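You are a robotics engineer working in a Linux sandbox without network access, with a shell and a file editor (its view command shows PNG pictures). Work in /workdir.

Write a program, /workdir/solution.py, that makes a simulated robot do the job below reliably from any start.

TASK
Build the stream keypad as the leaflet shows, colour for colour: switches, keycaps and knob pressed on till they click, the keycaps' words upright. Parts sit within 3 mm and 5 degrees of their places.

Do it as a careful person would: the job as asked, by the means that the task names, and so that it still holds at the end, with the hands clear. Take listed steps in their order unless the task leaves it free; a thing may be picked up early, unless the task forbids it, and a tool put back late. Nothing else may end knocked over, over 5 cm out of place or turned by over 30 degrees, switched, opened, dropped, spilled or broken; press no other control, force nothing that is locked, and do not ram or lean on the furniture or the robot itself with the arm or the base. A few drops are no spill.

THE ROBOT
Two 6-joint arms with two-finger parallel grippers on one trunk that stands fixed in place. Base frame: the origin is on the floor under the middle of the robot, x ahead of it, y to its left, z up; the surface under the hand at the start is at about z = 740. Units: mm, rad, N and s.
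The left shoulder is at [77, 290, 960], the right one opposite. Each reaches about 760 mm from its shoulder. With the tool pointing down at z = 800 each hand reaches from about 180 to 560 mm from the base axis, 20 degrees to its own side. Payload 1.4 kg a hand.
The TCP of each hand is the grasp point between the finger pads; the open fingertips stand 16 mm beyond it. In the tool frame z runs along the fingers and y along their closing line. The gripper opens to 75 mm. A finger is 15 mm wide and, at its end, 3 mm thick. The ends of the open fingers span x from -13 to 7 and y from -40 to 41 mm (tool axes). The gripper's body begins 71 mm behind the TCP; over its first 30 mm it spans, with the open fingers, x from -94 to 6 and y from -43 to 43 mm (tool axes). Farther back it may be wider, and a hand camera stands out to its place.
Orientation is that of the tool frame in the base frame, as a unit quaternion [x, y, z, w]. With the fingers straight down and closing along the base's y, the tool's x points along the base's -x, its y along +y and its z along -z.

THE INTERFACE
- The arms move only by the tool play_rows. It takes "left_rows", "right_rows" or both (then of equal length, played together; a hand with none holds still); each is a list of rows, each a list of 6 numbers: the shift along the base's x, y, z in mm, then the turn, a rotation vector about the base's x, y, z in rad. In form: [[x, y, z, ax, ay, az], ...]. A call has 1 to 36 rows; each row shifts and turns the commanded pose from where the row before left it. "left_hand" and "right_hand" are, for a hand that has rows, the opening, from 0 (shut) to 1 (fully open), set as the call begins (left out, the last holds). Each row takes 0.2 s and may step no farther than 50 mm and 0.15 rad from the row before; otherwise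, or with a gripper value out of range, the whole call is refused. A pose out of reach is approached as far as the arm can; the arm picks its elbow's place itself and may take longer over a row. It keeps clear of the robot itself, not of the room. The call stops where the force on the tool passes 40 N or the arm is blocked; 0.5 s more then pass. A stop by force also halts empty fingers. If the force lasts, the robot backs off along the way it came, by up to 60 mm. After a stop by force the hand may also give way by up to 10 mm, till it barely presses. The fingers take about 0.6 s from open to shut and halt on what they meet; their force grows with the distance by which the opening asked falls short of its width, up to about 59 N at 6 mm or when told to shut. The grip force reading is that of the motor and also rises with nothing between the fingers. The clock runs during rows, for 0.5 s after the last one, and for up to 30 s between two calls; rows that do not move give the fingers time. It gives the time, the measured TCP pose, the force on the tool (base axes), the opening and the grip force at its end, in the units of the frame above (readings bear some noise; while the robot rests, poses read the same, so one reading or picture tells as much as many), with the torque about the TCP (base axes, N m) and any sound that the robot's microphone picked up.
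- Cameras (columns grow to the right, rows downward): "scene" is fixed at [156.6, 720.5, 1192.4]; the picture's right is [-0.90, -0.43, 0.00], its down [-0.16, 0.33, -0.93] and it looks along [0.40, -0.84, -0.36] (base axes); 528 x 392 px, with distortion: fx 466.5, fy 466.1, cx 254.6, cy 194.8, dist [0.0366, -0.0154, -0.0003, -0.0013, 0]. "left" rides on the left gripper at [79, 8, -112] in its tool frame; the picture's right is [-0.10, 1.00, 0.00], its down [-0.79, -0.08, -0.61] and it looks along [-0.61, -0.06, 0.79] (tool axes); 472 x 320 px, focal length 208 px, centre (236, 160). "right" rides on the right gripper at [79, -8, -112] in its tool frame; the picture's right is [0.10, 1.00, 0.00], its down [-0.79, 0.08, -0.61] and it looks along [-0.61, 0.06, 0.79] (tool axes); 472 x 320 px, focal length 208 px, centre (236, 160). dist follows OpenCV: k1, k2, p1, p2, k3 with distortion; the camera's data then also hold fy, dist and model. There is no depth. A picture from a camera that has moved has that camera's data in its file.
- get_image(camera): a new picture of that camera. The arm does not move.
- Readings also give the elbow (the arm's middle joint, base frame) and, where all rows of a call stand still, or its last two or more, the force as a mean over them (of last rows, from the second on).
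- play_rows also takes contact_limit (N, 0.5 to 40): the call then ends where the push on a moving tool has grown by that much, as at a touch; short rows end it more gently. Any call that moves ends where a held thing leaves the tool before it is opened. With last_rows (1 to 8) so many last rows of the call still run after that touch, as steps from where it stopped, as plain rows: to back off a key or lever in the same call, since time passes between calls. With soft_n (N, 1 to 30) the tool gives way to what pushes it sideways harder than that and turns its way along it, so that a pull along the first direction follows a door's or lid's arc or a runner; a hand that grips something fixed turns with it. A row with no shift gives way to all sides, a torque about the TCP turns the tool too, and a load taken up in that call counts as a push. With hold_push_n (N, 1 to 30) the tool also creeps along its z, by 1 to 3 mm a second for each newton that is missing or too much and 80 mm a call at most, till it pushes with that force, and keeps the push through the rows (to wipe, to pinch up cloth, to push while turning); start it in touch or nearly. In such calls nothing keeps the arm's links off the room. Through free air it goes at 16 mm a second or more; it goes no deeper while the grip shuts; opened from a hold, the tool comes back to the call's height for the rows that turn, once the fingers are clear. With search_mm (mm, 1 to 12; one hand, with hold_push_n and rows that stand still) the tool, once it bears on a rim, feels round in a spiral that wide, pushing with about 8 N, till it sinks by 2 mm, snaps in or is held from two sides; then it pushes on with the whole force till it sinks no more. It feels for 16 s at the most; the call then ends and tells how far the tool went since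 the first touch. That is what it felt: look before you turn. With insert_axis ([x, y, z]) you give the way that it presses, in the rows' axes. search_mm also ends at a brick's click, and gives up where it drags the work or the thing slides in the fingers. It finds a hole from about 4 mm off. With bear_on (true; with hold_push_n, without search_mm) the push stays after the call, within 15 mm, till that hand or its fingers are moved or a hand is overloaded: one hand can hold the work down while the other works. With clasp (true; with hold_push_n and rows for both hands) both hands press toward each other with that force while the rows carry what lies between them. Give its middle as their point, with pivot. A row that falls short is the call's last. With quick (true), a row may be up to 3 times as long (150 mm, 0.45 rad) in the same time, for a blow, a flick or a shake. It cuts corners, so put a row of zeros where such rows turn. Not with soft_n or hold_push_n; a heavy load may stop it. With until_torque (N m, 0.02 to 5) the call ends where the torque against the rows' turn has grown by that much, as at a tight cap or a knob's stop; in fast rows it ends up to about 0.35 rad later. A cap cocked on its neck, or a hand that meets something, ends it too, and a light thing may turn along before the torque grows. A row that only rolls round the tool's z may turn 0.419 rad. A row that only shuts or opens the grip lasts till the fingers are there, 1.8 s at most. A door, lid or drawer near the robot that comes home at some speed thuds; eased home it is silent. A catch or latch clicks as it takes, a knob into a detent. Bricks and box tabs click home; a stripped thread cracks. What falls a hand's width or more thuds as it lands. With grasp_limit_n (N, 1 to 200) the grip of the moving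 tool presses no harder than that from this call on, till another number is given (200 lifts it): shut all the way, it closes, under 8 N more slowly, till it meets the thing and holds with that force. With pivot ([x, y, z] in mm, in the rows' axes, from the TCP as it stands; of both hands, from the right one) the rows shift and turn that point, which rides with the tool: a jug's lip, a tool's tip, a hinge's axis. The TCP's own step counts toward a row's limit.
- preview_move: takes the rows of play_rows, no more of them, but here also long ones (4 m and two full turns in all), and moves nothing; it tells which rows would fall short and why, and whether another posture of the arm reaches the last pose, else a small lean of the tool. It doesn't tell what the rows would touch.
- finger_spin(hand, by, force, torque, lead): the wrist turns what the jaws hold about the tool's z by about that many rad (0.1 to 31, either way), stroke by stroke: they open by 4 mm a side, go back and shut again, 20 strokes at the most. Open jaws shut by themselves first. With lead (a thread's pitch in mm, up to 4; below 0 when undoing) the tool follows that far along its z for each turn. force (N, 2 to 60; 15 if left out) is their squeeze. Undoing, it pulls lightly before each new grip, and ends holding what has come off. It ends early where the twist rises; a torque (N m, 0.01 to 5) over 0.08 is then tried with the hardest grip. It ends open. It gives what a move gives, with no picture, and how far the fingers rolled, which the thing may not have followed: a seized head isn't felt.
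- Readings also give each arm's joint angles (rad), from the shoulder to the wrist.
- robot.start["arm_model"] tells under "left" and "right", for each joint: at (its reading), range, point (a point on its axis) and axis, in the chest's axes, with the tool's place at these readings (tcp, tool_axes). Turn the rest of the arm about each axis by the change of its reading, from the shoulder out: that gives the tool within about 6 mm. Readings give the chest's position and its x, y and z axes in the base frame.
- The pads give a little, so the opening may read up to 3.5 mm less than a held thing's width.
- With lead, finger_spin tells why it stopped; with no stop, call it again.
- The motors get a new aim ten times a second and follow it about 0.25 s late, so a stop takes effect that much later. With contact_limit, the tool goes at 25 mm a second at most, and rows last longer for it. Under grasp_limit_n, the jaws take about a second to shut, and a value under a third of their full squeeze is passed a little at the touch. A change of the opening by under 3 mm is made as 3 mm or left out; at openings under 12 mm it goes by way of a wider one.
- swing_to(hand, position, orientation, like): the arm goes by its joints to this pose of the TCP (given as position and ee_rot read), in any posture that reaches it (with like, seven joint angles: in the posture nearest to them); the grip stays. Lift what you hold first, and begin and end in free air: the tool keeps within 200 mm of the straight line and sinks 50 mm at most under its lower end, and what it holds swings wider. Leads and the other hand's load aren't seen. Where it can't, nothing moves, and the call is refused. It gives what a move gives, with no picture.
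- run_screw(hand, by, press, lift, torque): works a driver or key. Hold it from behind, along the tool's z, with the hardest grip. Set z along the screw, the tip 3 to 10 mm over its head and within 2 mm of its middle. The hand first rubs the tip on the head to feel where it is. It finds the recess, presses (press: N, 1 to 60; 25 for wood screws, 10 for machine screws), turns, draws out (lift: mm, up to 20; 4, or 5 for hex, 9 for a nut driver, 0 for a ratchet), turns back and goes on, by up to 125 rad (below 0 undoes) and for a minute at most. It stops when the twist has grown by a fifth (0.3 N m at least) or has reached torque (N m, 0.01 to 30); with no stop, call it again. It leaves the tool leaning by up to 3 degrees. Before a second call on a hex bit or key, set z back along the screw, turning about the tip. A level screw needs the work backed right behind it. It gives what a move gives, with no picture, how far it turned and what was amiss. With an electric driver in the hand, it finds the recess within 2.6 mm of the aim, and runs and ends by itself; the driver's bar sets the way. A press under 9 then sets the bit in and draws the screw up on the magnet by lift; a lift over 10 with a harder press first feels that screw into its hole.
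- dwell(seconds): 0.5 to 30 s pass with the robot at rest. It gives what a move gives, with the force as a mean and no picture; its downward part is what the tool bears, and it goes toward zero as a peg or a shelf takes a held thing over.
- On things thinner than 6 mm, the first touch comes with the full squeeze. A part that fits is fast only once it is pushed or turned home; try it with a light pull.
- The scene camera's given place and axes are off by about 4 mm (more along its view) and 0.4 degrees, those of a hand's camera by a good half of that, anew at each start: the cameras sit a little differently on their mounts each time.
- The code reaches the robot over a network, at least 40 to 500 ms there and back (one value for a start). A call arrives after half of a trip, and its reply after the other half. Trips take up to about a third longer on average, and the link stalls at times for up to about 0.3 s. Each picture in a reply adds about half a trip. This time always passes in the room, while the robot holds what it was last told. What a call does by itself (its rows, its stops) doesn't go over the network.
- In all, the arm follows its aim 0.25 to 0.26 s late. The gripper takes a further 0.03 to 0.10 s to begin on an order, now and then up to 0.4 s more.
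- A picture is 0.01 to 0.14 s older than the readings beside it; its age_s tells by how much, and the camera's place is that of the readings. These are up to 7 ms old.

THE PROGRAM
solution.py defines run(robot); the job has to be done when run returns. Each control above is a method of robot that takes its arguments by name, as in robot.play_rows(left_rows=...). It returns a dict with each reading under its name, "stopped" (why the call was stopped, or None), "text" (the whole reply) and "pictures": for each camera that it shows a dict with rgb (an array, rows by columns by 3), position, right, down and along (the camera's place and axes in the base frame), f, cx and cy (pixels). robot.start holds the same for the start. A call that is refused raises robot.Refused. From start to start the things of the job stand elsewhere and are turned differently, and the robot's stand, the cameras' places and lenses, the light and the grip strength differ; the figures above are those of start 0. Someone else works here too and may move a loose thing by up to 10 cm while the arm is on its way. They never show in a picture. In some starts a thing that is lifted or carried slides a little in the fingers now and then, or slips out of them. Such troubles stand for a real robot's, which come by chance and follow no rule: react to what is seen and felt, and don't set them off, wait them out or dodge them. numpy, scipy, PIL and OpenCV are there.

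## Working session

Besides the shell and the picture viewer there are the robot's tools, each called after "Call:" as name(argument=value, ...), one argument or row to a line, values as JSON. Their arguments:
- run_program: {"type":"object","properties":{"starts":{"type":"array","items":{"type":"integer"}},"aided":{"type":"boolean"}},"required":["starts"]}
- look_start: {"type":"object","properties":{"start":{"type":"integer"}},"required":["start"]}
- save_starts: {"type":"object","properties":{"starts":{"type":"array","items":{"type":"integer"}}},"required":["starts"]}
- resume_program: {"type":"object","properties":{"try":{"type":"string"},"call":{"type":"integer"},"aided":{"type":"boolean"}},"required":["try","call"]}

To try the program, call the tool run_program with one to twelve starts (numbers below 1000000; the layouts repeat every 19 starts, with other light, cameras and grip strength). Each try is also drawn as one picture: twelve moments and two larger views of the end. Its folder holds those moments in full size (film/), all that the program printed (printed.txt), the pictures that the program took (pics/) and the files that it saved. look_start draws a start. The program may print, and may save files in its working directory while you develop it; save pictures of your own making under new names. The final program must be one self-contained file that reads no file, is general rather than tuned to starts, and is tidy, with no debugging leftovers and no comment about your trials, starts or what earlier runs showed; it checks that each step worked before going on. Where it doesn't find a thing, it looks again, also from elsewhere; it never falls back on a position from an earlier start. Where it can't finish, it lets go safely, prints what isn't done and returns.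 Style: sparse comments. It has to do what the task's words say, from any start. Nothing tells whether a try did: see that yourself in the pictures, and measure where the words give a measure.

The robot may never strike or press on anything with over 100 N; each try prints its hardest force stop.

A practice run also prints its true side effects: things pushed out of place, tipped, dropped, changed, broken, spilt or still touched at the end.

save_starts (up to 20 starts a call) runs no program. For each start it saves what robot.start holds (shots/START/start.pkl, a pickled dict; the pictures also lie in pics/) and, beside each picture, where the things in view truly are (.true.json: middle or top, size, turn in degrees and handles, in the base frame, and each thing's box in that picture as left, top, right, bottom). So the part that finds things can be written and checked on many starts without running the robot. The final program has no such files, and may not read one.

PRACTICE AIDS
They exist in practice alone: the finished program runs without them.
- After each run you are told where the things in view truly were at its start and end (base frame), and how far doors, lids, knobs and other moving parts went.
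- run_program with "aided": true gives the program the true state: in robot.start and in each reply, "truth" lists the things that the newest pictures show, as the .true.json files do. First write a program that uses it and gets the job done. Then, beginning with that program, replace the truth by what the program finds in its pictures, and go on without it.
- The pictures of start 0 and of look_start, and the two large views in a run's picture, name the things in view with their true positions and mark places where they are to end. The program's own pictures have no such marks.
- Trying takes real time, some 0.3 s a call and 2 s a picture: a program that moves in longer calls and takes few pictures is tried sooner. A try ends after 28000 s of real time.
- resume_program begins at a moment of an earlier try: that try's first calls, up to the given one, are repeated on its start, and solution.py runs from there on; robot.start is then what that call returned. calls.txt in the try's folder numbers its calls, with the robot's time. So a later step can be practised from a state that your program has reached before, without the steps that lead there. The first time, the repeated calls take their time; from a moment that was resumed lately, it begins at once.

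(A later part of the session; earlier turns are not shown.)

```bash
cd /workdir && wc -l src/*.py && cat src/kin.py src/cam.py src/edges.py
```

```text
   296 src/arm.py
   298 src/bench.py
    26 src/cam.py
    97 src/dev.py
   127 src/edges.py
   152 src/flat.py
   388 src/job.py
    83 src/kin.py
   188 src/plan.py
   208 src/scout.py
    45 src/scout0.py
   240 src/solid.py
    59 src/word.py
  2207 total
from contextlib import suppress
from functools import lru_cache
from itertools import product

import numpy as np
import cv2
from scipy.ndimage import gaussian_filter1d, maximum_filter1d
from scipy.optimize import least_squares
from scipy.spatial.transform import Rotation

UP = np.array([0, 0, 1.0])
DEG = np.pi / 180


def rot(v):
    return cv2.Rodrigues(np.asarray(v, float))[0]


def rotvec(R):
    axis = np.array([R[2, 1] - R[1, 2], R[0, 2] - R[2, 0], R[1, 0] - R[0, 1]]) / 2
    sine, cosine = np.linalg.norm(axis), (np.trace(R) - 1) / 2
    return axis * np.arctan2(sine, cosine) / (sine + 1e-12) if cosine > -0.9 else Rotation.from_matrix(R).as_rotvec()


def wrap(angle):
    return (angle + np.pi) % (2 * np.pi) - np.pi


def heading(v):
    return np.arctan2(v[1], v[0])


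def unit(v):
    return v / (np.linalg.norm(v) + 1e-12)


def tool_axes(yaw, lean=0.0):
    """Fingers down, camera toward the robot; then leaning away from the camera and turned about z."""
    return rot([0, 0, yaw]) @ rot([0, -lean, 0]) @ np.diag([-1.0, 1.0, -1.0])


class Kinematics:
    def __init__(self, model, chest):
        use = [i for i, r in enumerate(model["range"]) if r[1] > r[0]]
        self.use = use
        self.at = np.array(model["at"])[use]
        self.lo, self.hi = np.array(model["range"])[use].T
        self.point = np.array(model["point"])[use] + chest
        self.axis = np.array(model["axis"])[use]
        self.axis /= np.linalg.norm(self.axis, axis=1)[:, None]
        self.tcp = np.array(model["tcp"]) + chest
        u, _, vt = np.linalg.svd(np.array(model["tool_axes"]).T)
        self.axes = u @ vt

    def forward(self, q):
        R, t = np.eye(3), np.zeros(3)
        points, axes = [], []
        for p, a, d in zip(self.point, self.axis, q - self.at):
            points.append(R @ p + t)
            axes.append(R @ a)
            S = rot(a * d)
            t = t + R @ (p - S @ p)
            R = R @ S
        tcp = R @ self.tcp + t
        axes = np.array(axes)
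        J = np.vstack([np.cross(axes, tcp - np.array(points)).T, axes.T])
        return tcp, R @ self.axes, J

    def inverse(self, p, R, q=None):
        q = self.at.copy() if q is None else np.array(q, float)
        w = np.array([1, 1, 1, 200, 200, 200.0])
        misses = [np.inf] * 4
        for _ in range(60):
            p0, R0, J = self.forward(q)
            e = np.r_[p - p0, rotvec(R @ R0.T)] * w
            misses.append(np.linalg.norm(e))
            if misses[-1] < 0.05 or misses[-1] > 0.97 * misses[-5]:
                break
            J = J * w[:, None]
            dq = np.linalg.solve(J.T @ J + 20 * np.eye(6), J.T @ e)
            dq *= min(1, 0.4 / np.abs(dq).max())
            q = np.clip(q + dq, self.lo, self.hi)
        return q, misses[-1]


class View:
    """A picture with the place of its camera: axes holds the picture's right, down and along as columns."""

    def __init__(self, pic):
        self.rgb = np.ascontiguousarray(pic["rgb"])
        self.size = np.array(self.rgb.shape[1::-1])
        self.image = self.rgb.astype(np.float32)
        self.f = np.array([pic["f"], pic.get("fy", pic["f"])], float)
        self.c = np.array([pic["cx"], pic["cy"]], float) - 0.5
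        self.at = np.array(pic["position"], float)
        u, _, vt = np.linalg.svd(np.array([pic["right"], pic["down"], pic["along"]], float).T)
        self.axes = u @ vt

    def pixel(self, points):
        q = (np.asarray(points, float) - self.at) @ self.axes
        return q[..., :2] / np.maximum(q[..., 2:], 1.0) * self.f + self.c

    def ray(self, pixels):
        xy = (np.asarray(pixels, float) - self.c) / self.f
        return np.concatenate([xy, np.ones_like(xy[..., :1])], -1) @ self.axes.T

    def on_level(self, pixels, z):
        d = self.ray(pixels)
        return self.at + d * ((z - self.at[2]) / np.minimum(d[..., 2:], -1e-3))


LIGHT, GREEN, BRASS = range(3)
MIXES = np.array([[1 / 3, 1 / 3, 1 / 3], [-0.5, 1, -0.5], [0.7, 0.3, -1]], np.float32)
TIP = 14.1


def sample(image, pixels):
    shape = pixels.shape[:-1]
    if not pixels.size:
        return np.zeros(shape + image.shape[2:], image.dtype)
    flat = np.ascontiguousarray(pixels.reshape(shape[0], -1, 2), np.float32)
    out = cv2.remap(image, flat, None, cv2.INTER_LINEAR, borderMode=cv2.BORDER_REPLICATE)
    return out.reshape(shape + image.shape[2:])


def edge(a, b, channel, step, line=0, sigma=0.35):
    """Samples on a level edge, with the higher value on its left seen from above, or on a thin bright stripe that
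    lies line mm from the next. Columns: point, direction, channel, line, sigma in pixels."""
    a, b = np.array(a, float), np.array(b, float)
    length = np.linalg.norm(b - a)
    n = max(1, int(length / step))
    t = (np.arange(n)[:, None] + 0.5) / n
    return np.c_[a + t * (b - a), np.tile(np.r_[(b - a) / length, channel, line, sigma], (n, 1))]


def outline(u, v, a, b, z, channel, step, trim=1.5, **kw):
    """The four edges of a rectangle of half sides a and b; z may differ for front, right, back and left."""
    c = np.array([(u - a, v - b), (u + a, v - b), (u + a, v + b), (u - a, v + b)], float)
    out = []
    for i, h in enumerate(np.broadcast_to(z, 4)):
        p, q = c[i], c[(i + 1) % 4]
        d = (q - p) / np.linalg.norm(q - p) * trim
        out.append(edge([*(p + d), h], [*(q - d), h], channel, step, **kw))
    return np.vstack(out)


def flipped(edges):
    return edges * [1, 1, 1, -1, -1, -1, 1, 1, 1]


def moved(edges, R, t):
    return np.c_[edges[:, :3] @ R.T + t, edges[:, 3:6] @ R.T, edges[:, 6:]]


def find_edges(view, edges, reach, hidden):
    """Seeks each sample across its edge. Gives the pixel found, the normal and a weight (0 where none is found)."""
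    at = view.pixel(edges[:, :3])
    along = view.pixel(edges[:, :3] + edges[:, 3:6]) - at
    along /= np.linalg.norm(along, axis=1, keepdims=True) + 1e-9
    normal = np.c_[-along[:, 1], along[:, 0]]
    half = int(np.ceil(2 * reach)) + 6
    s = np.arange(-half, half + 1) / 2
    grid = at[:, None] + s[None, :, None] * normal[:, None]
    rgb = sum(sample(view.image, grid + k * along[:, None]) for k in (-2, -1, 0, 1, 2)) / 5
    value = np.einsum("nsc,nc->ns", rgb, MIXES[edges[:, 6].astype(int)])
    step = gaussian_filter1d(value, 1.5, axis=1, order=1, mode="nearest") * -4.5
    stripe = gaussian_filter1d(value, 2.0, axis=1, order=2, mode="nearest") * -16
    reply = np.where(edges[:, 7:8] > 0, stripe, step)
    blocked = sample(hidden, grid) > 0
    blocked |= (grid < 2).any(-1) | (grid > view.size - 3).any(-1)
    blocked = maximum_filter1d(blocked.view(np.uint8), 7, axis=1) > 0
    peak = (reply > np.roll(reply, 1, 1)) & (reply >= np.roll(reply, -1, 1)) & (np.abs(s) <= reach) & ~blocked
    score = np.where(peak, reply * np.exp(-0.5 * (s / reach) ** 2), -1)
    k = np.clip(score.argmax(1), 1, 2 * half - 1)
    i = np.arange(len(k))
    a, b, c = reply[i, k - 1], reply[i, k], reply[i, k + 1]
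    offset = s[k] + 0.25 * (c - a) / np.maximum(2 * b - a - c, 1e-6)
    seen = ~blocked[:, half] & ((edges[:, :3] - view.at) @ view.axes[:, 2] > 25)
    found = seen & (score[i, k] > 0) & (b > np.where(edges[:, 7] > 0, 2.0, 5.0))
    weight = found / (edges[:, 8] ** 2 + (2.0 / np.maximum(b, 1)) ** 2)
    return at + np.where(found, offset, 0)[:, None] * normal, normal, weight, seen


def pixel_rate(view, points, normal):
    """How the pixel moves along the normal as the point moves."""
    q = (points - view.at) @ view.axes
    z = np.maximum(q[:, 2], 1.0)
    g = normal * view.f / z[:, None]
    return np.c_[g, -(g * q[:, :2]).sum(1) / z] @ view.axes.T


def finger_edges(width):
    corners = np.array([(6.5, 7.45, -15), (5.9, 2.7, TIP), (5.9, 0, TIP), (-6.1, 0, TIP), (-31, 0.8, -15)])
    out = []
    for side in (-1, 1):
        c = (corners + [0, width / 2, 0]) * [1, side, 1]
        for i, step in enumerate((3.5, 2, 2.9, 6)):
            out.append(edge(*c[i:i + 2][::-side], LIGHT, step))
    return np.vstack(out)


def finger_hulls(width):
    tip = [(5.9, 0, TIP), (5.9, 2.7, TIP), (-6.1, 0, TIP), (-6.1, 2.7, TIP)]
    knee = [(6.5, 0, -15), (6.5, 7.5, -15), (-31, 0, -15), (-31, 5, -15)]
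    base = [(9, 0, -66), (9, 27, -66), (9, 24, -52), (-90, 0, -60)]
    return [(np.array(part, float) + [0, width / 2, 0]) * [1, side, 1]
            for side in (-1, 1) for part in (tip + knee, knee + base)]


def cover(view, hulls, grow=0):
    mask = np.zeros(view.size[::-1], np.uint8)
    for points in hulls:
        if ((points - view.at) @ view.axes[:, 2]).min() > 5:
            hull = cv2.convexHull(np.round(np.clip(view.pixel(points), -2000, 2000) * 8).astype(np.int32))
            cv2.fillConvexPoly(mask, hull, 255, shift=3)
    return cv2.dilate(mask, np.ones((2 * grow + 1,) * 2, np.uint8))


def box(u, v, a, b, low, high):
    return np.array([(u + i * a, v + j * b, z) for i in (-1, 1) for j in (-1, 1) for z in (low, high)], float)


@lru_cache(None)
def gripper_points(opening):
    """Points over the fingers, the body and the camera, in the tool's axes."""
    points = [*product((63, 79, 95), range(-24, 25, 12), (-130, -114, -98)), *box(-44, 0, 50, 45, -100, -71)]
    for z in (TIP + 1, 12, 9, 6, 2, -3, -9, -15, -27, -40, -55):
        back, front, thick = (np.interp(z, (-66, -15, TIP), v) for v in ((-90, -31, -6.1), (9, 6.5, 5.9), (27, 7.5, 2.7)))
        points += product(np.linspace(back, front, 5 if z > 0 else 8), np.outer((-1, 1), (opening / 2, opening / 2 + thick)).flat, [z])
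    return np.array(points)


def stand_gap(p, R):
    """How far the camera and the gripper's body are from the robot's stand."""
    centres = np.array([(79, 0, -112), (-44, 0, -85)]) @ R.T + p
    return (np.linalg.norm(np.maximum(centres[:, ::2] - (161, 835), 0), axis=1) - (36, 92)).min()
```

```bash
cd /workdir && cat src/arm.py src/plan.py
```

```text
class Belief:
    """One Gaussian over the arms' errors and the places of the flat things."""

    def __init__(self):
        self.slot, self.mean, self.cov = {}, np.zeros(0), np.zeros((0, 0))

    def reset(self, name, mean, sigma):
        if name not in self.slot:
            n, k = len(self.mean), len(sigma)
            self.slot[name] = slice(n, n + k)
            self.mean, self.cov = np.pad(self.mean, (0, k)), np.pad(self.cov, (0, k))
        self.fade(name, 0, sigma)
        self.mean[self.slot[name]] = mean

    def fade(self, name, keep, sigma):
        s, scale = self.slot[name], np.ones(len(self.mean))
        scale[s] = keep
        self.mean *= scale
        self.cov *= np.outer(scale, scale)
        self.cov[s, s] += np.diag(np.square(sigma))

    def __getitem__(self, name):
        return self.mean[self.slot[name]]


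class Trouble(Exception):
    """A step did not work."""


class Hold:
    """How a thing with these points sits in a hand, in the tool's axes."""

    def __init__(self, tool, p, R, points, width=0.0, part=None):
        self.p, self.R, self.width, self.part = (p - tool[0]) @ tool[1], tool[1].T @ R, width, part
        self.points = points @ self.R.T + self.p

    def thing(self, p, R):
        return p + R @ self.p, R @ self.R

    def tool(self, p, R):
        return p - R @ self.R.T @ self.p, R @ self.R.T


class Arm:
    """One arm. Its errors are six joint offsets, a tool shift, the sag of four joints and the slack of three."""
    ERRORS = np.r_[0.02, 0.02, 0.03, 0.04, 0.04, 0.07, [1.5] * 3, 0.01, 0.02, 0.01, 0.02, [0.001] * 3]
    SLACK, LOOSE = np.array([0.003, 0.0015, 0.0012]), [0, 4, 5]
    PLAY = np.array([0.002, 0.003, 0.004, 0.004, 0.004, 0.005])
    FRICTION, LOADED = np.array([7, 1, 0, 6.4, 9, 12]) / 1e3, np.array([0, 57, 45, 200, 0, 0]) / 1e6
    STIFFNESS = np.array([80, 80, 80, 10, 10, 10]) * 1e3

    def __init__(self, name, robot, belief, sounds):
        self.name, self.robot, self.belief, self.sounds = name, robot, belief, sounds
        self.side = 1 if name == "left" else -1
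        start = robot.start
        self.kin = Kinematics(start["arm_model"][name], np.array(start["chest position"]))
        belief.reset(name, np.r_[np.zeros(13), self.SLACK], self.ERRORS)
        belief.reset(name + " play", 0, self.PLAY)
        self.q, self.hold, self.parked, self.adrift = self.kin.at.copy(), None, False, False
        self.take(start)
        self.aim, self.lead, self.bias, self.strain = self.q.copy(), np.zeros(6), np.zeros(6), np.zeros(3)
        view = View(start["pictures"][name])
        p, R = self.sent = self.kin.forward(self.q)[:2]
        self.mount_at, self.mount_axes = R.T @ (view.at - p), R.T @ view.axes

    def take(self, reply):
        """Keeps the readings; the tool's position refines the coarser joint angles."""
        q = np.array(reply[self.name + "_joint angles"])[self.kin.use]
        p, _, J = self.kin.forward(q)
        J = J[:3]
        miss = np.array(reply[self.name + "_position"]) - p
        q = q + J.T @ np.linalg.solve(J @ J.T + np.eye(3) * (0.06 / 0.0004) ** 2, miss)
        keep = np.exp(-np.abs(q - self.q).sum() / 0.6)
        self.belief.fade(self.name + " play", keep, self.PLAY * np.sqrt(1 - keep ** 2))
        self.q, self.reply = q, reply
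        self.listen(reply)
        self.width = reply[self.name + "_gripper_width"]
        self.force = np.array(reply.get(self.name + "_mean force", reply[self.name + "_force"]))

    def listen(self, reply):
        if reply.get("heard"):
            self.sounds.append(reply["heard"])

    def levers(self, q):
        """The arm of the gripper's weight about each joint."""
        _, R, J = self.kin.forward(q)
        return -(J[:3].T + np.cross(J[3:].T, R @ [-44, 0, -130]))[:, 2]

    def model(self, q, strain):
        """The true pose at these readings, its Jacobian, and its rate with the arm's errors."""
        e, slack = self.belief[self.name], -np.tanh(strain / 0.004)
        lever = self.levers(q)[1:5] / 300
        q = q + e[:6] + np.r_[0, e[9:13] * lever, 0] + self.belief[self.name + " play"]
        q[self.LOOSE] += e[13:] * slack
        p, R, J = self.kin.forward(q)
        rate = np.c_[J, np.r_[R, np.zeros((3, 3))], J[:, 1:5] * lever, J[:, self.LOOSE] * slack]
        return p + R @ e[6:9], R, J, rate

    def pose(self):
        return self.model(self.q, self.strain)[:2]

    def joints(self, p, R, near=None, strain=np.zeros(3), short=0.5):
        """The readings at which the tool truly has this pose, or falls short of it by so much at most."""
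        q = self.q if near is None else near
        for _ in range(3):
            p1, R1, _ = self.kin.forward(q)
            p2, R2 = self.model(q, strain)[:2]
            q, miss = self.kin.inverse(p + p1 - p2, R1 @ R2.T @ R, q)
        if miss > short:
            raise Trouble("the %s arm does not reach %s" % (self.name, np.round(p)))
        return q

    def bearing(self, p):
        return heading(p - self.kin.point[0])

    def radius(self, p):
        return np.linalg.norm((p - self.kin.point[0])[:2])

    def seed(self, p):
        return np.r_[-self.bearing(p), 1.2, 1.5, 0.8, np.pi / 2, 0]

    def effort(self, p, R):
        """How awkward this pose is: it grows near the joints' ends and with a straight elbow."""
        try:
            q = self.joints(p, R, self.seed(p))
        except Trouble:
            return np.inf
        spare = np.minimum(q - self.kin.lo, self.kin.hi - q)
        if spare.min() < 0.04 or stand_gap(p, R) < 8:
            return np.inf
        return 4 * np.maximum(0.25 - spare, 0).sum() + 3 * max(0.75 - spare[2], 0) ** 2 + 0.15 * abs(q[4] - np.pi / 2)

    def rows(self, aims):
        """Turns joint aims into rows of the tool; what rounding leaves over goes into the next row."""
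        rows, band = [], self.FRICTION[self.LOOSE] + self.SLACK
        p0, R0 = self.sent
        for q in aims:
            p, R, _ = self.kin.forward(q)
            for left in range(int(max(np.linalg.norm(p - p0) / 49, np.linalg.norm(rotvec(R @ R0.T)) / 0.145)) + 1, 0, -1):
                shift, turn = np.round((p - p0) / left, 1), np.round(rotvec(R @ R0.T) / left, 3)
                rows.append([*shift.tolist(), *turn.tolist()])
                p0, R0 = p0 + shift, rot(turn) @ R0
            self.strain = np.clip(self.strain + (q - self.aim)[self.LOOSE], -band, band)
            self.aim = q
        self.sent = p0, R0
        return rows

    def answer(self, reply):
        """Takes the reply to a move, and tells whether the move ran through."""
        self.take(reply)
        self.parked = False
        if reply["stopped"]:
            dbg("STOP", self.name, reply["stopped"], self.force)
            self.aim, self.lead, self.sent = self.q.copy(), np.zeros(6), self.kin.forward(self.q)[:2]
            self.adrift = True
        if self.hold and (self.width < self.hold.width - 4 or "left the tool" in (reply["stopped"] or "")):
            self.hold = None
            raise Trouble("something slipped out of the %s hand" % self.name)
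        return not reply["stopped"]

    def resume(self):
        """After a stop or a release the commanded pose is unknown; a swing to where the tool is sets it again."""
        p, R = self.sent = self.kin.forward(self.q)[:2]
        self.aim, self.lead, self.adrift = self.q.copy(), np.zeros(6), False
        self.answer(self.robot.swing_to(hand=self.name, position=p.tolist(), orientation=Rotation.from_matrix(R).as_quat().tolist(),
                                        like=self.reply[self.name + "_joint angles"]))

    def play(self, aims, opening=None, **options):
        rows = self.rows(aims)
        if opening is not None:
            options[self.name + "_hand"] = float(np.clip(opening / 75, 0, 1))
        return all(self.answer(self.robot.play_rows(**{self.name + "_rows": rows[i:i + 36]}, **options))
                   for i in range(0, len(rows), 36))

    def line(self, *poses, step=40):
        """Joint readings along straight lines through these poses."""
        (p0, R0), path = self.pose(), [self.q]
        for p, R in poses:
            w = rotvec(R @ R0.T)
            n = int(max(np.linalg.norm(p - p0) / step, np.linalg.norm(w) / (step * 0.0033))) + 1
            for t in np.arange(1, n + 1) / n:
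                path.append(self.joints(p0 + t * (p - p0), rot(t * w) @ R0, path[-1], short=60))
            p0, R0 = np.array(p, float), R
        return path

    def aims(self, path):
        """Each joint's aim leads by its friction; the last step is eased."""
        path, aims = list(path), []
        path[-1:] = [path[-1] + (path[-2] - path[-1]) * k for k in (0.3, 0.08, 0)]
        for a, b in zip(path, path[1:]):
            self.lead = np.clip(self.lead + (b - a) / 0.001, -1, 1)
            aims.append(b + self.lead * (self.FRICTION + self.LOADED * np.abs(self.levers(b))) + self.bias)
        return aims

    def follow(self, path, **options):
        return self.play(self.aims(path), **options)

    def go(self, path, **options):
        """Moves through free air, and lands on the path's end if it is too far off."""
        p, R = self.model(path[-1], np.zeros(3))[:2]
        if not self.follow(path, **options) or (np.linalg.norm(self.pose()[0] - p) > 12 and not self.land(p, R)):
            raise Trouble("the %s arm was stopped on its way" % self.name)
        if np.linalg.norm(self.pose()[0] - p) > 25:
            self.adrift = True
            raise Trouble("the %s arm does not get to %s" % (self.name, np.round(p)))

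    def lift(self, rise, step=5, **options):
        p, R = self.pose()
        self.follow(self.line((p + rise * UP, R), step=step), **options)
        if self.adrift and rise >= 20:
            self.resume()

    def land(self, p, R, learn=0.6):
        """Comes down to a pose with each joint turning in the same way each time, so that what it misses by can be
        taken off next time."""
        q = self.joints(p, R, strain=-np.ones(3) * 0.008)
        rate, shoulder, elbow = self.kin.forward(q)[2][2], np.array([0, -1, 0, 1, 0, 0]), np.array([0, 0, -0.035, 0.035, 0, 0])
        top = np.minimum(q + elbow + shoulder * (32 - rate @ elbow) / (rate @ shoulder), self.kin.hi)
        side = np.array([0.01, 0, 0, 0, 0.012, 0.02])
        down = [q + (top - q) * k for k in (1, 0.98, 0.75, 0.5, 0.25, 0)]
        done = self.follow([self.q, (self.q + top) / 2, top, top + side, top + side, top + side / 3] + down)
        self.bias = np.clip(self.bias + learn * (not self.adrift) * (q - self.q), -0.03, 0.03)
        return done

    def reach(self, p, R, within):
        """Lands on a pose beside or round a thing, and again if it is a little off."""
        for k in range(3):
            self.land(p, R, 0.4)
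            miss = np.linalg.norm(self.pose()[0] - p)
            dbg("  at part", self.pose()[0] - p, self.force)
            if self.adrift or miss > 7 or np.linalg.norm(self.force) > 10:
                break
            if miss < within + 0.7 * k:
                return
        raise Trouble("the fingers do not get to their place")

    def bear(self, force, q, rest):
        """The most of this force with which the soft joints can bear down at q before the arm counts as blocked,
        and the aim for it, which lies beyond the one at rest. A slant spares the wrist."""
        here, _, J = self.kin.forward(q)
        for part, slant in product(range(force, 0, -1), (0, 0.07, 0.14, 0.2)):
            aim = rest + part * np.array([slant, 0, -1]) @ J[:3] / self.STIFFNESS
            if np.linalg.norm(self.kin.forward(aim)[0] - here) < 130:
                return part, aim
        return 0, rest

    def push(self, force, rest, stay=2):
        """Bears down, and tells whether with the whole force."""
        part, aim = self.bear(force, self.q, rest)
        return self.play([*np.linspace(self.aim, aim, 5)[1:]] + [aim] * stay) and part == force

    def grip(self, opening):
        self.play([self.aim] * 4, opening)
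        self.adrift |= opening > 0

    def look(self):
        reply = self.robot.get_image(camera=self.name)
        view = View(reply["pictures"][self.name])
        self.listen(reply)
        self.belief.fade(self.name + " play", 1, self.PLAY / 2)
        view.arm, view.q, view.strain, view.width = self, self.q, self.strain, self.width
        self.place_camera(view)
        view.fingers = cover(view, [h @ view.R.T + view.p for h in finger_hulls(self.width)], 1)
        view.fingers[218:] = 255
        load = [self.hold.points @ view.R.T + view.p] if self.hold else []
        view.gripper = cv2.dilate(view.fingers | cover(view, load), np.ones((7, 7), np.uint8))
        return view

    def fit_mount(self, views):
        """Finds where the camera sits from the outline of the open fingers."""
        given, blank = self.mount_at.copy(), np.zeros_like(views[0].gripper)
        for reach in (7, 5, 3, 2):
            found = []
            for view in views:
                view.at, view.axes = self.mount_at, self.mount_axes
                edges = finger_edges(view.width)
                found.append((view, edges[:, :3], *find_edges(view, edges, reach, blank)[:3]))

            def misses(at):
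                out = [(at - given) / 2.5]
                for view, points, pixels, normal, weight in found:
                    view.at = at
                    out.append(((view.pixel(points) - pixels) * normal).sum(1) * np.sqrt(weight))
                return np.concatenate(out)

            self.mount_at = least_squares(misses, self.mount_at, loss="cauchy", f_scale=reach / 2).x

    def place_camera(self, view):
        """Puts a picture's camera where it is believed to be, and gives how its tool moves with the belief."""
        view.p, view.R, J, rate = self.model(view.q, view.strain)
        view.at, view.axes = view.p + view.R @ self.mount_at, view.R @ self.mount_axes
        out = np.zeros((6, len(self.belief.mean)))
        out[:, self.belief.slot[self.name]], out[:, self.belief.slot[self.name + " play"]] = rate, J
        return out


class Planner:
    """Chooses arms, grips and resting places by their clearance and by how easily the arms reach them."""
    LEANS = np.array([-30, -20, -10, 0, 9, 17, 25, 33, 41, 49]) * DEG
    VARIANTS = sorted((0.12 * abs(shift) + 0.25 * rise + 0.15 * (10 - spare), shift, rise, spare)
                      for shift in (0, -2, 2, -4, 4, -6) for rise in (0, 1.5, 3) for spare in (10, 7, 5))

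    def __init__(self, bench):
        self.bench, self.reserved, self.chance = bench, [], np.random.default_rng(0)

    def crowding(self, p, R, opening, blocks, wanted=4.0):
        points = gripper_points(round(opening)) @ R.T + p
        low = (points[:, 2] - self.bench.ground(points)).min()
        return 0.15 * max(wanted - gap(points, blocks), 0) ** 2 + 3 * max(1.7 - low, 0) ** 2

    def holds(self, part):
        """The ways to take a part, each with its cost, its opening and the tool's slant against the part's axis."""
        solid, blocks = part.solid, self.bench.blocks(part)
        for turn in range(solid.sides):
            own = part.R @ rot(UP * turn * 2 * np.pi / solid.sides)
            across = own[:, 1]
            down = unit(across * across[2] - UP)
            for lean in self.LEANS if abs(across[2]) < 0.6 else ():
                R = np.c_[np.cross(across, down), across, down] @ rot([0, -lean, 0])
                slant, best = np.arctan2(R[:, 2] @ own[:, 0], -R[:, 2] @ own[:, 2]), (9, None, None)
                for cost, shift, rise, spare in self.VARIANTS:
                    if cost >= best[0]:
                        break
                    tip = [np.clip(4.5 * slant, -2, 2) + shift, 0, solid.low + 5.9 * np.sin(min(abs(slant), 0.5)) + rise]
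                    p, opening = part.p + own @ tip - R[:, 2] * TIP, 2 * solid.half + spare
                    # A fingertip's lowest corner squeezes the part out if it bears near the edge of its side.
                    corner = abs(tip[0] - 5.9 * np.cos(slant) * np.clip(slant / 0.15, -1, 1))
                    cost += self.crowding(p, R, opening, blocks) + 2 * across[2] ** 2 + 4 * max(corner + 2.3 - solid.half, 0) ** 2
                    best = min(best, (cost, p, opening), key=lambda option: option[0])
                if best[1] is not None:
                    yield best[0], Hold((best[1], R), part.p, part.R, solid.points), best[2], slant

    def fitting(self, arm, part, hold):
        """The cost of mounting a part straight from this hold, and the part's turn on the case."""
        solid, best = part.solid, (np.inf, None)
        seat, axes = self.bench.on_case(SEATS[part.colour, solid], 0, solid.seat)
        for turn in np.arange(1 if solid is KEYCAP else solid.sides) * 2 * np.pi / solid.sides:
            p, R = hold.tool(seat, axes @ rot(UP * turn))
            if R[1, 1] > 0.7 and R[2, 2] < -0.75 and R[0, 2] > -0.1:
                cost = arm.effort(p, R) + max(arm.radius(seat) - 470, 0) / 90 + abs(R[0, 2] - 0.3)
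                if cost < best[0] and solid is not SWITCH:
                    q = arm.joints(p, R, arm.seed(p))
                    cost += 0.8 * (26 - arm.bear(26, q, q)[0])
                best = min(best, (cost, turn), key=lambda option: option[0])
        return best

    def spots(self, part, fitter):
        """Free places to put a part down, with their costs."""
        blocks, out = self.bench.blocks(part), []
        for x, y in product(range(280, 600, 20), range(-320, 321, 20)):
            spot = np.array([x, y, 0.0])
            spot[2] = self.bench.ground(spot)
            room = min(gap(spot[None] + 3 * UP, group) for group in [blocks] + self.reserved)
            if room > 28:
                out.append((abs(fitter.radius(spot) - 390) / 120 + max(335 - x, 0) / 20 + max(45 - room, 0) / 20
                            + np.linalg.norm(spot - part.p) / 400, spot))
        return sorted(out, key=lambda option: option[0])[:90]

    def resting(self, arm, part, hold):
        """The cost and the tool's pose for putting a held part down so that it can best be taken again."""
        seat, axes = self.bench.on_case(SEATS[part.colour, part.solid])
        fitter, tries = min(self.bench.arms, key=lambda other: other.radius(seat)), []
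        for lean, (price, spot) in product(self.LEANS, self.spots(part, fitter)):
            own = tool_axes(0, lean) @ hold.R
            tilt = np.arccos(np.clip(own[2, 2], -1, 1))
            if tilt < 35 * DEG:
                price, ahead = price + tilt / 0.4, heading(own[:, 1] * np.sign(axes[0, 1]))
            elif abs(tilt - 90 * DEG) < 20 * DEG:
                price, ahead = price + 5 + abs(own[2, 2]) * 2, heading(-own[:, 2])
            else:
                continue
            for turn in np.arange(-105, 106, 15) * DEG if arm.radius(spot) < 500 + 250 * lean else ():
                yaw = arm.bearing(spot) + turn
                off = abs(wrap(yaw + ahead - fitter.bearing(spot))) * (part.solid is KEYCAP or tilt > 1)
                tries.append((price + 0.15 * abs(turn) + 0.3 * off + 2 * max(off - 0.7, 0), spot, yaw, lean))
        blocks, best = self.bench.blocks(part), (np.inf, None)
        for cost, spot, yaw, lean in sorted(tries, key=lambda option: option[0])[:500]:
            if cost > best[0] - 0.3:
                break
            R = tool_axes(yaw, lean)
            points = hold.points @ R.T
            p = spot - [*points.mean(0)[:2], points[:, 2].min()]
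            cost += self.crowding(p, R, 2 * part.solid.half + 8, blocks)
            if cost < best[0]:
                best = min(best, (cost + arm.effort(p, R), (p, R)), key=lambda option: option[0])
        return best

    def taking(self, part, direct):
        """The arm, hold and opening for a part, and whether it can go straight onto the case from there."""
        straight, by_rest = [], []
        for cost, hold, opening, slant in self.holds(part):
            left = max(slant - 45 * DEG, -25 * DEG - slant, 0)
            backward = part.solid is KEYCAP and hold.R[0, 1] * self.bench.on_case(0)[1][0, 1] > 0.5
            for arm in self.bench.arms:
                total = cost + arm.effort(*hold.tool(part.p, part.R)) + min(part.tries, 4) * self.chance.uniform(0, 0.5)
                if total < np.inf:
                    fitting = self.fitting(arm, part, hold)[0] if direct else np.inf
                    straight.append((total + fitting, arm, hold, opening, True))
                    hint = min(left / 0.4, 5) + backward + 0.5 * abs(np.clip(slant, -0.5, 0.8) - 0.3)
                    by_rest.append((total + hint, total, arm, hold, opening))
        options = [option for option in straight if option[0] < np.inf]
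        if min((option[0] for option in options), default=np.inf) > 2.5:
            for _, total, arm, hold, opening in sorted(by_rest, key=lambda option: option[0])[:6]:
                options.append((total + 2.5 + self.resting(arm, part, hold)[0], arm, hold, opening, False))
        best = min(options, key=lambda option: option[0], default=[np.inf])
        if best[0] == np.inf:
            raise Trouble("no grip reaches the %s %s" % (part.colour, part.solid.name))
        dbg("plan", part.colour, part.solid.name, "cost %.1f" % best[0], best[1].name, "direct" if best[4] else "via rest", "opening", best[3], "hold", best[2].p, "tool z", best[2].tool(part.p, part.R)[1][:, 2], "yaw %.0f" % (heading(best[2].tool(part.p, part.R)[1][:, 1]) / DEG - 90))
        return best[1:]

    def pressing(self, top):
        """The arm and pose for pushing down on a point with the fingertips."""
        options = []
        for arm, turn, lean in product(self.bench.arms, (0, -np.pi / 2, np.pi / 2), np.arange(0, 36, 5) * DEG):
            R = tool_axes(wrap(2 * self.bench.belief["case"][2] + np.pi) / 2 + turn, lean)
            p = top - R @ [min(30 * lean, 5.9), 0, TIP]
            cost = arm.effort(p, R) + arm.radius(top) / 100 + 2 * lean + 0.3 * abs(turn) + 0.3 * arm.parked
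            options.append((cost + self.chance.uniform(0, 0.2), arm, p, R))
        return min(options, key=lambda option: option[0])[1:]

    def post_grip(self, arm, goal):
        """How an arm best takes the shaft or a pin on its side of the case, to draw the case to the goal."""
        bench, options = self.bench, []
        centre, axes = bench.on_case(0)
        blocks = bench.blocks("case")
        for u, lean, turn in product((*PINS, SHAFT), np.arange(15, 53, 3) * DEG, (0, -0.2)):
            post = bench.on_case(u, 0, 5.5 if u == SHAFT else 2.3)[0]
            if (post - centre)[1] * arm.side > 0:
                yaw = arm.bearing(post) * (1 + turn)
                R = tool_axes(yaw, lean)
                p = post - rot(UP * yaw) @ [np.clip(4 * (0.8 - lean), 0, 2), 0, 0] - R @ [5.9, 0, TIP]
                hold = Hold((p, R), centre, axes, box(0, 0, 1, 1, 0, 1))
                ends = (p, R), hold.tool(frame(goal)[1] + CASE_TOP * UP, frame(goal)[0])
                options.append((sum(arm.effort(*end) + self.crowding(*end, 24, blocks) for end in ends)
                                + lean - 0.3 * (u == SHAFT), hold))
        cost, hold = min(options, key=lambda option: option[0])
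        dbg("post grip", arm.name, "cost %.1f" % cost, hold.tool(centre, axes)[0], "lean %.0f" % (np.arccos(-hold.R[2, 2]) / DEG))
        if cost == np.inf:
            raise Trouble("the %s arm does not reach the case" % arm.name)
        return hold

    def plate_grip(self, p, axes):
        """The arm, hold and opening for the plate at this pose, and whether that is its middle web."""
        bench, options = self.bench, []
        seat, seat_axes = bench.on_case(ROW)
        seat_axes = facing(seat_axes)
        blocks, depth = bench.blocks("plate"), 4.3
        for arm, u, lean in product(bench.arms, (0, -76.5, 76.5), np.arange(26, 54, 3) * DEG):
            R = axes @ tool_axes(np.pi / 2, lean)
            corner = p + axes @ [u, depth * (np.tan(lean) - 1 / np.tan(lean)) / 2, PLATE[2] - depth]
            tool = corner - R @ [5.9, 0, TIP], R
            hold = Hold(tool, p, axes, PLATE_BOX)
            cost = arm.effort(*tool) + lean + 8 * max(lean - 44 * DEG, 0) + 0.15 * max(-gap(gripper_points(30) @ R.T + tool[0] + 3 * UP, blocks), 0) ** 2
            cost += 3 if u else arm.effort(*hold.tool(seat, seat_axes)) + 20 * max(lean - 38 * DEG, 0)
            options.append((cost, arm, hold, 31 if u else 21, u == 0))
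        best = min(options, key=lambda option: option[0])
        dbg("plate grip", best[1].name, "cost %.1f" % best[0], best[4], "lean %.0f" % (np.arccos(-best[2].R[2, 2]) / DEG))
        if best[0] == np.inf:
            raise Trouble("no arm reaches the plate")
        return best[1:]

    def viewpoint(self, point, views):
        """The arm and pose from which to see a point from close by, and from another side than in these views."""
        blocks, options = self.bench.blocks(), []
        for arm, turn, lean in product(self.bench.arms, np.arange(-80, 81, 20) * DEG, np.array((0, 10, 20, 30, 40, 49)) * DEG):
            R = tool_axes(arm.bearing(point) + turn, lean)
            sight, points = R @ [-0.21, 0, 0.978], gripper_points(60) @ R.T
            eye = R @ arm.mount_at
            distance = (eye[2] - points[:, 2].min() + 18) / -sight[2]
            while gap(points + point - sight * distance - eye, blocks) < 12 or stand_gap(point - sight * distance - eye, R) < 10:
                distance += 5
            cost = distance / -sight[2] / 40 + 1.5 * abs(lean - 0.35) + 0.2 * abs(turn) + 0.5 * arm.parked
            cost += max(-arm.side * point[1], 0) / 100
            cost += sum(3 * max(0.55 - np.linalg.norm(sight - unit(point - view.at)), 0) for view in views)
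            options.append((cost, arm, point - sight * distance - eye, R))
        best = (np.inf,)
        for cost, arm, p, R in sorted(options, key=lambda option: option[0]):
            if cost < best[0]:
                best = min(best, (cost + arm.effort(p, R), arm, p, R), key=lambda option: option[0])
        if best[0] == np.inf:
            raise Trouble("no camera gets near %s" % np.round(point))
        return best[1:]
```

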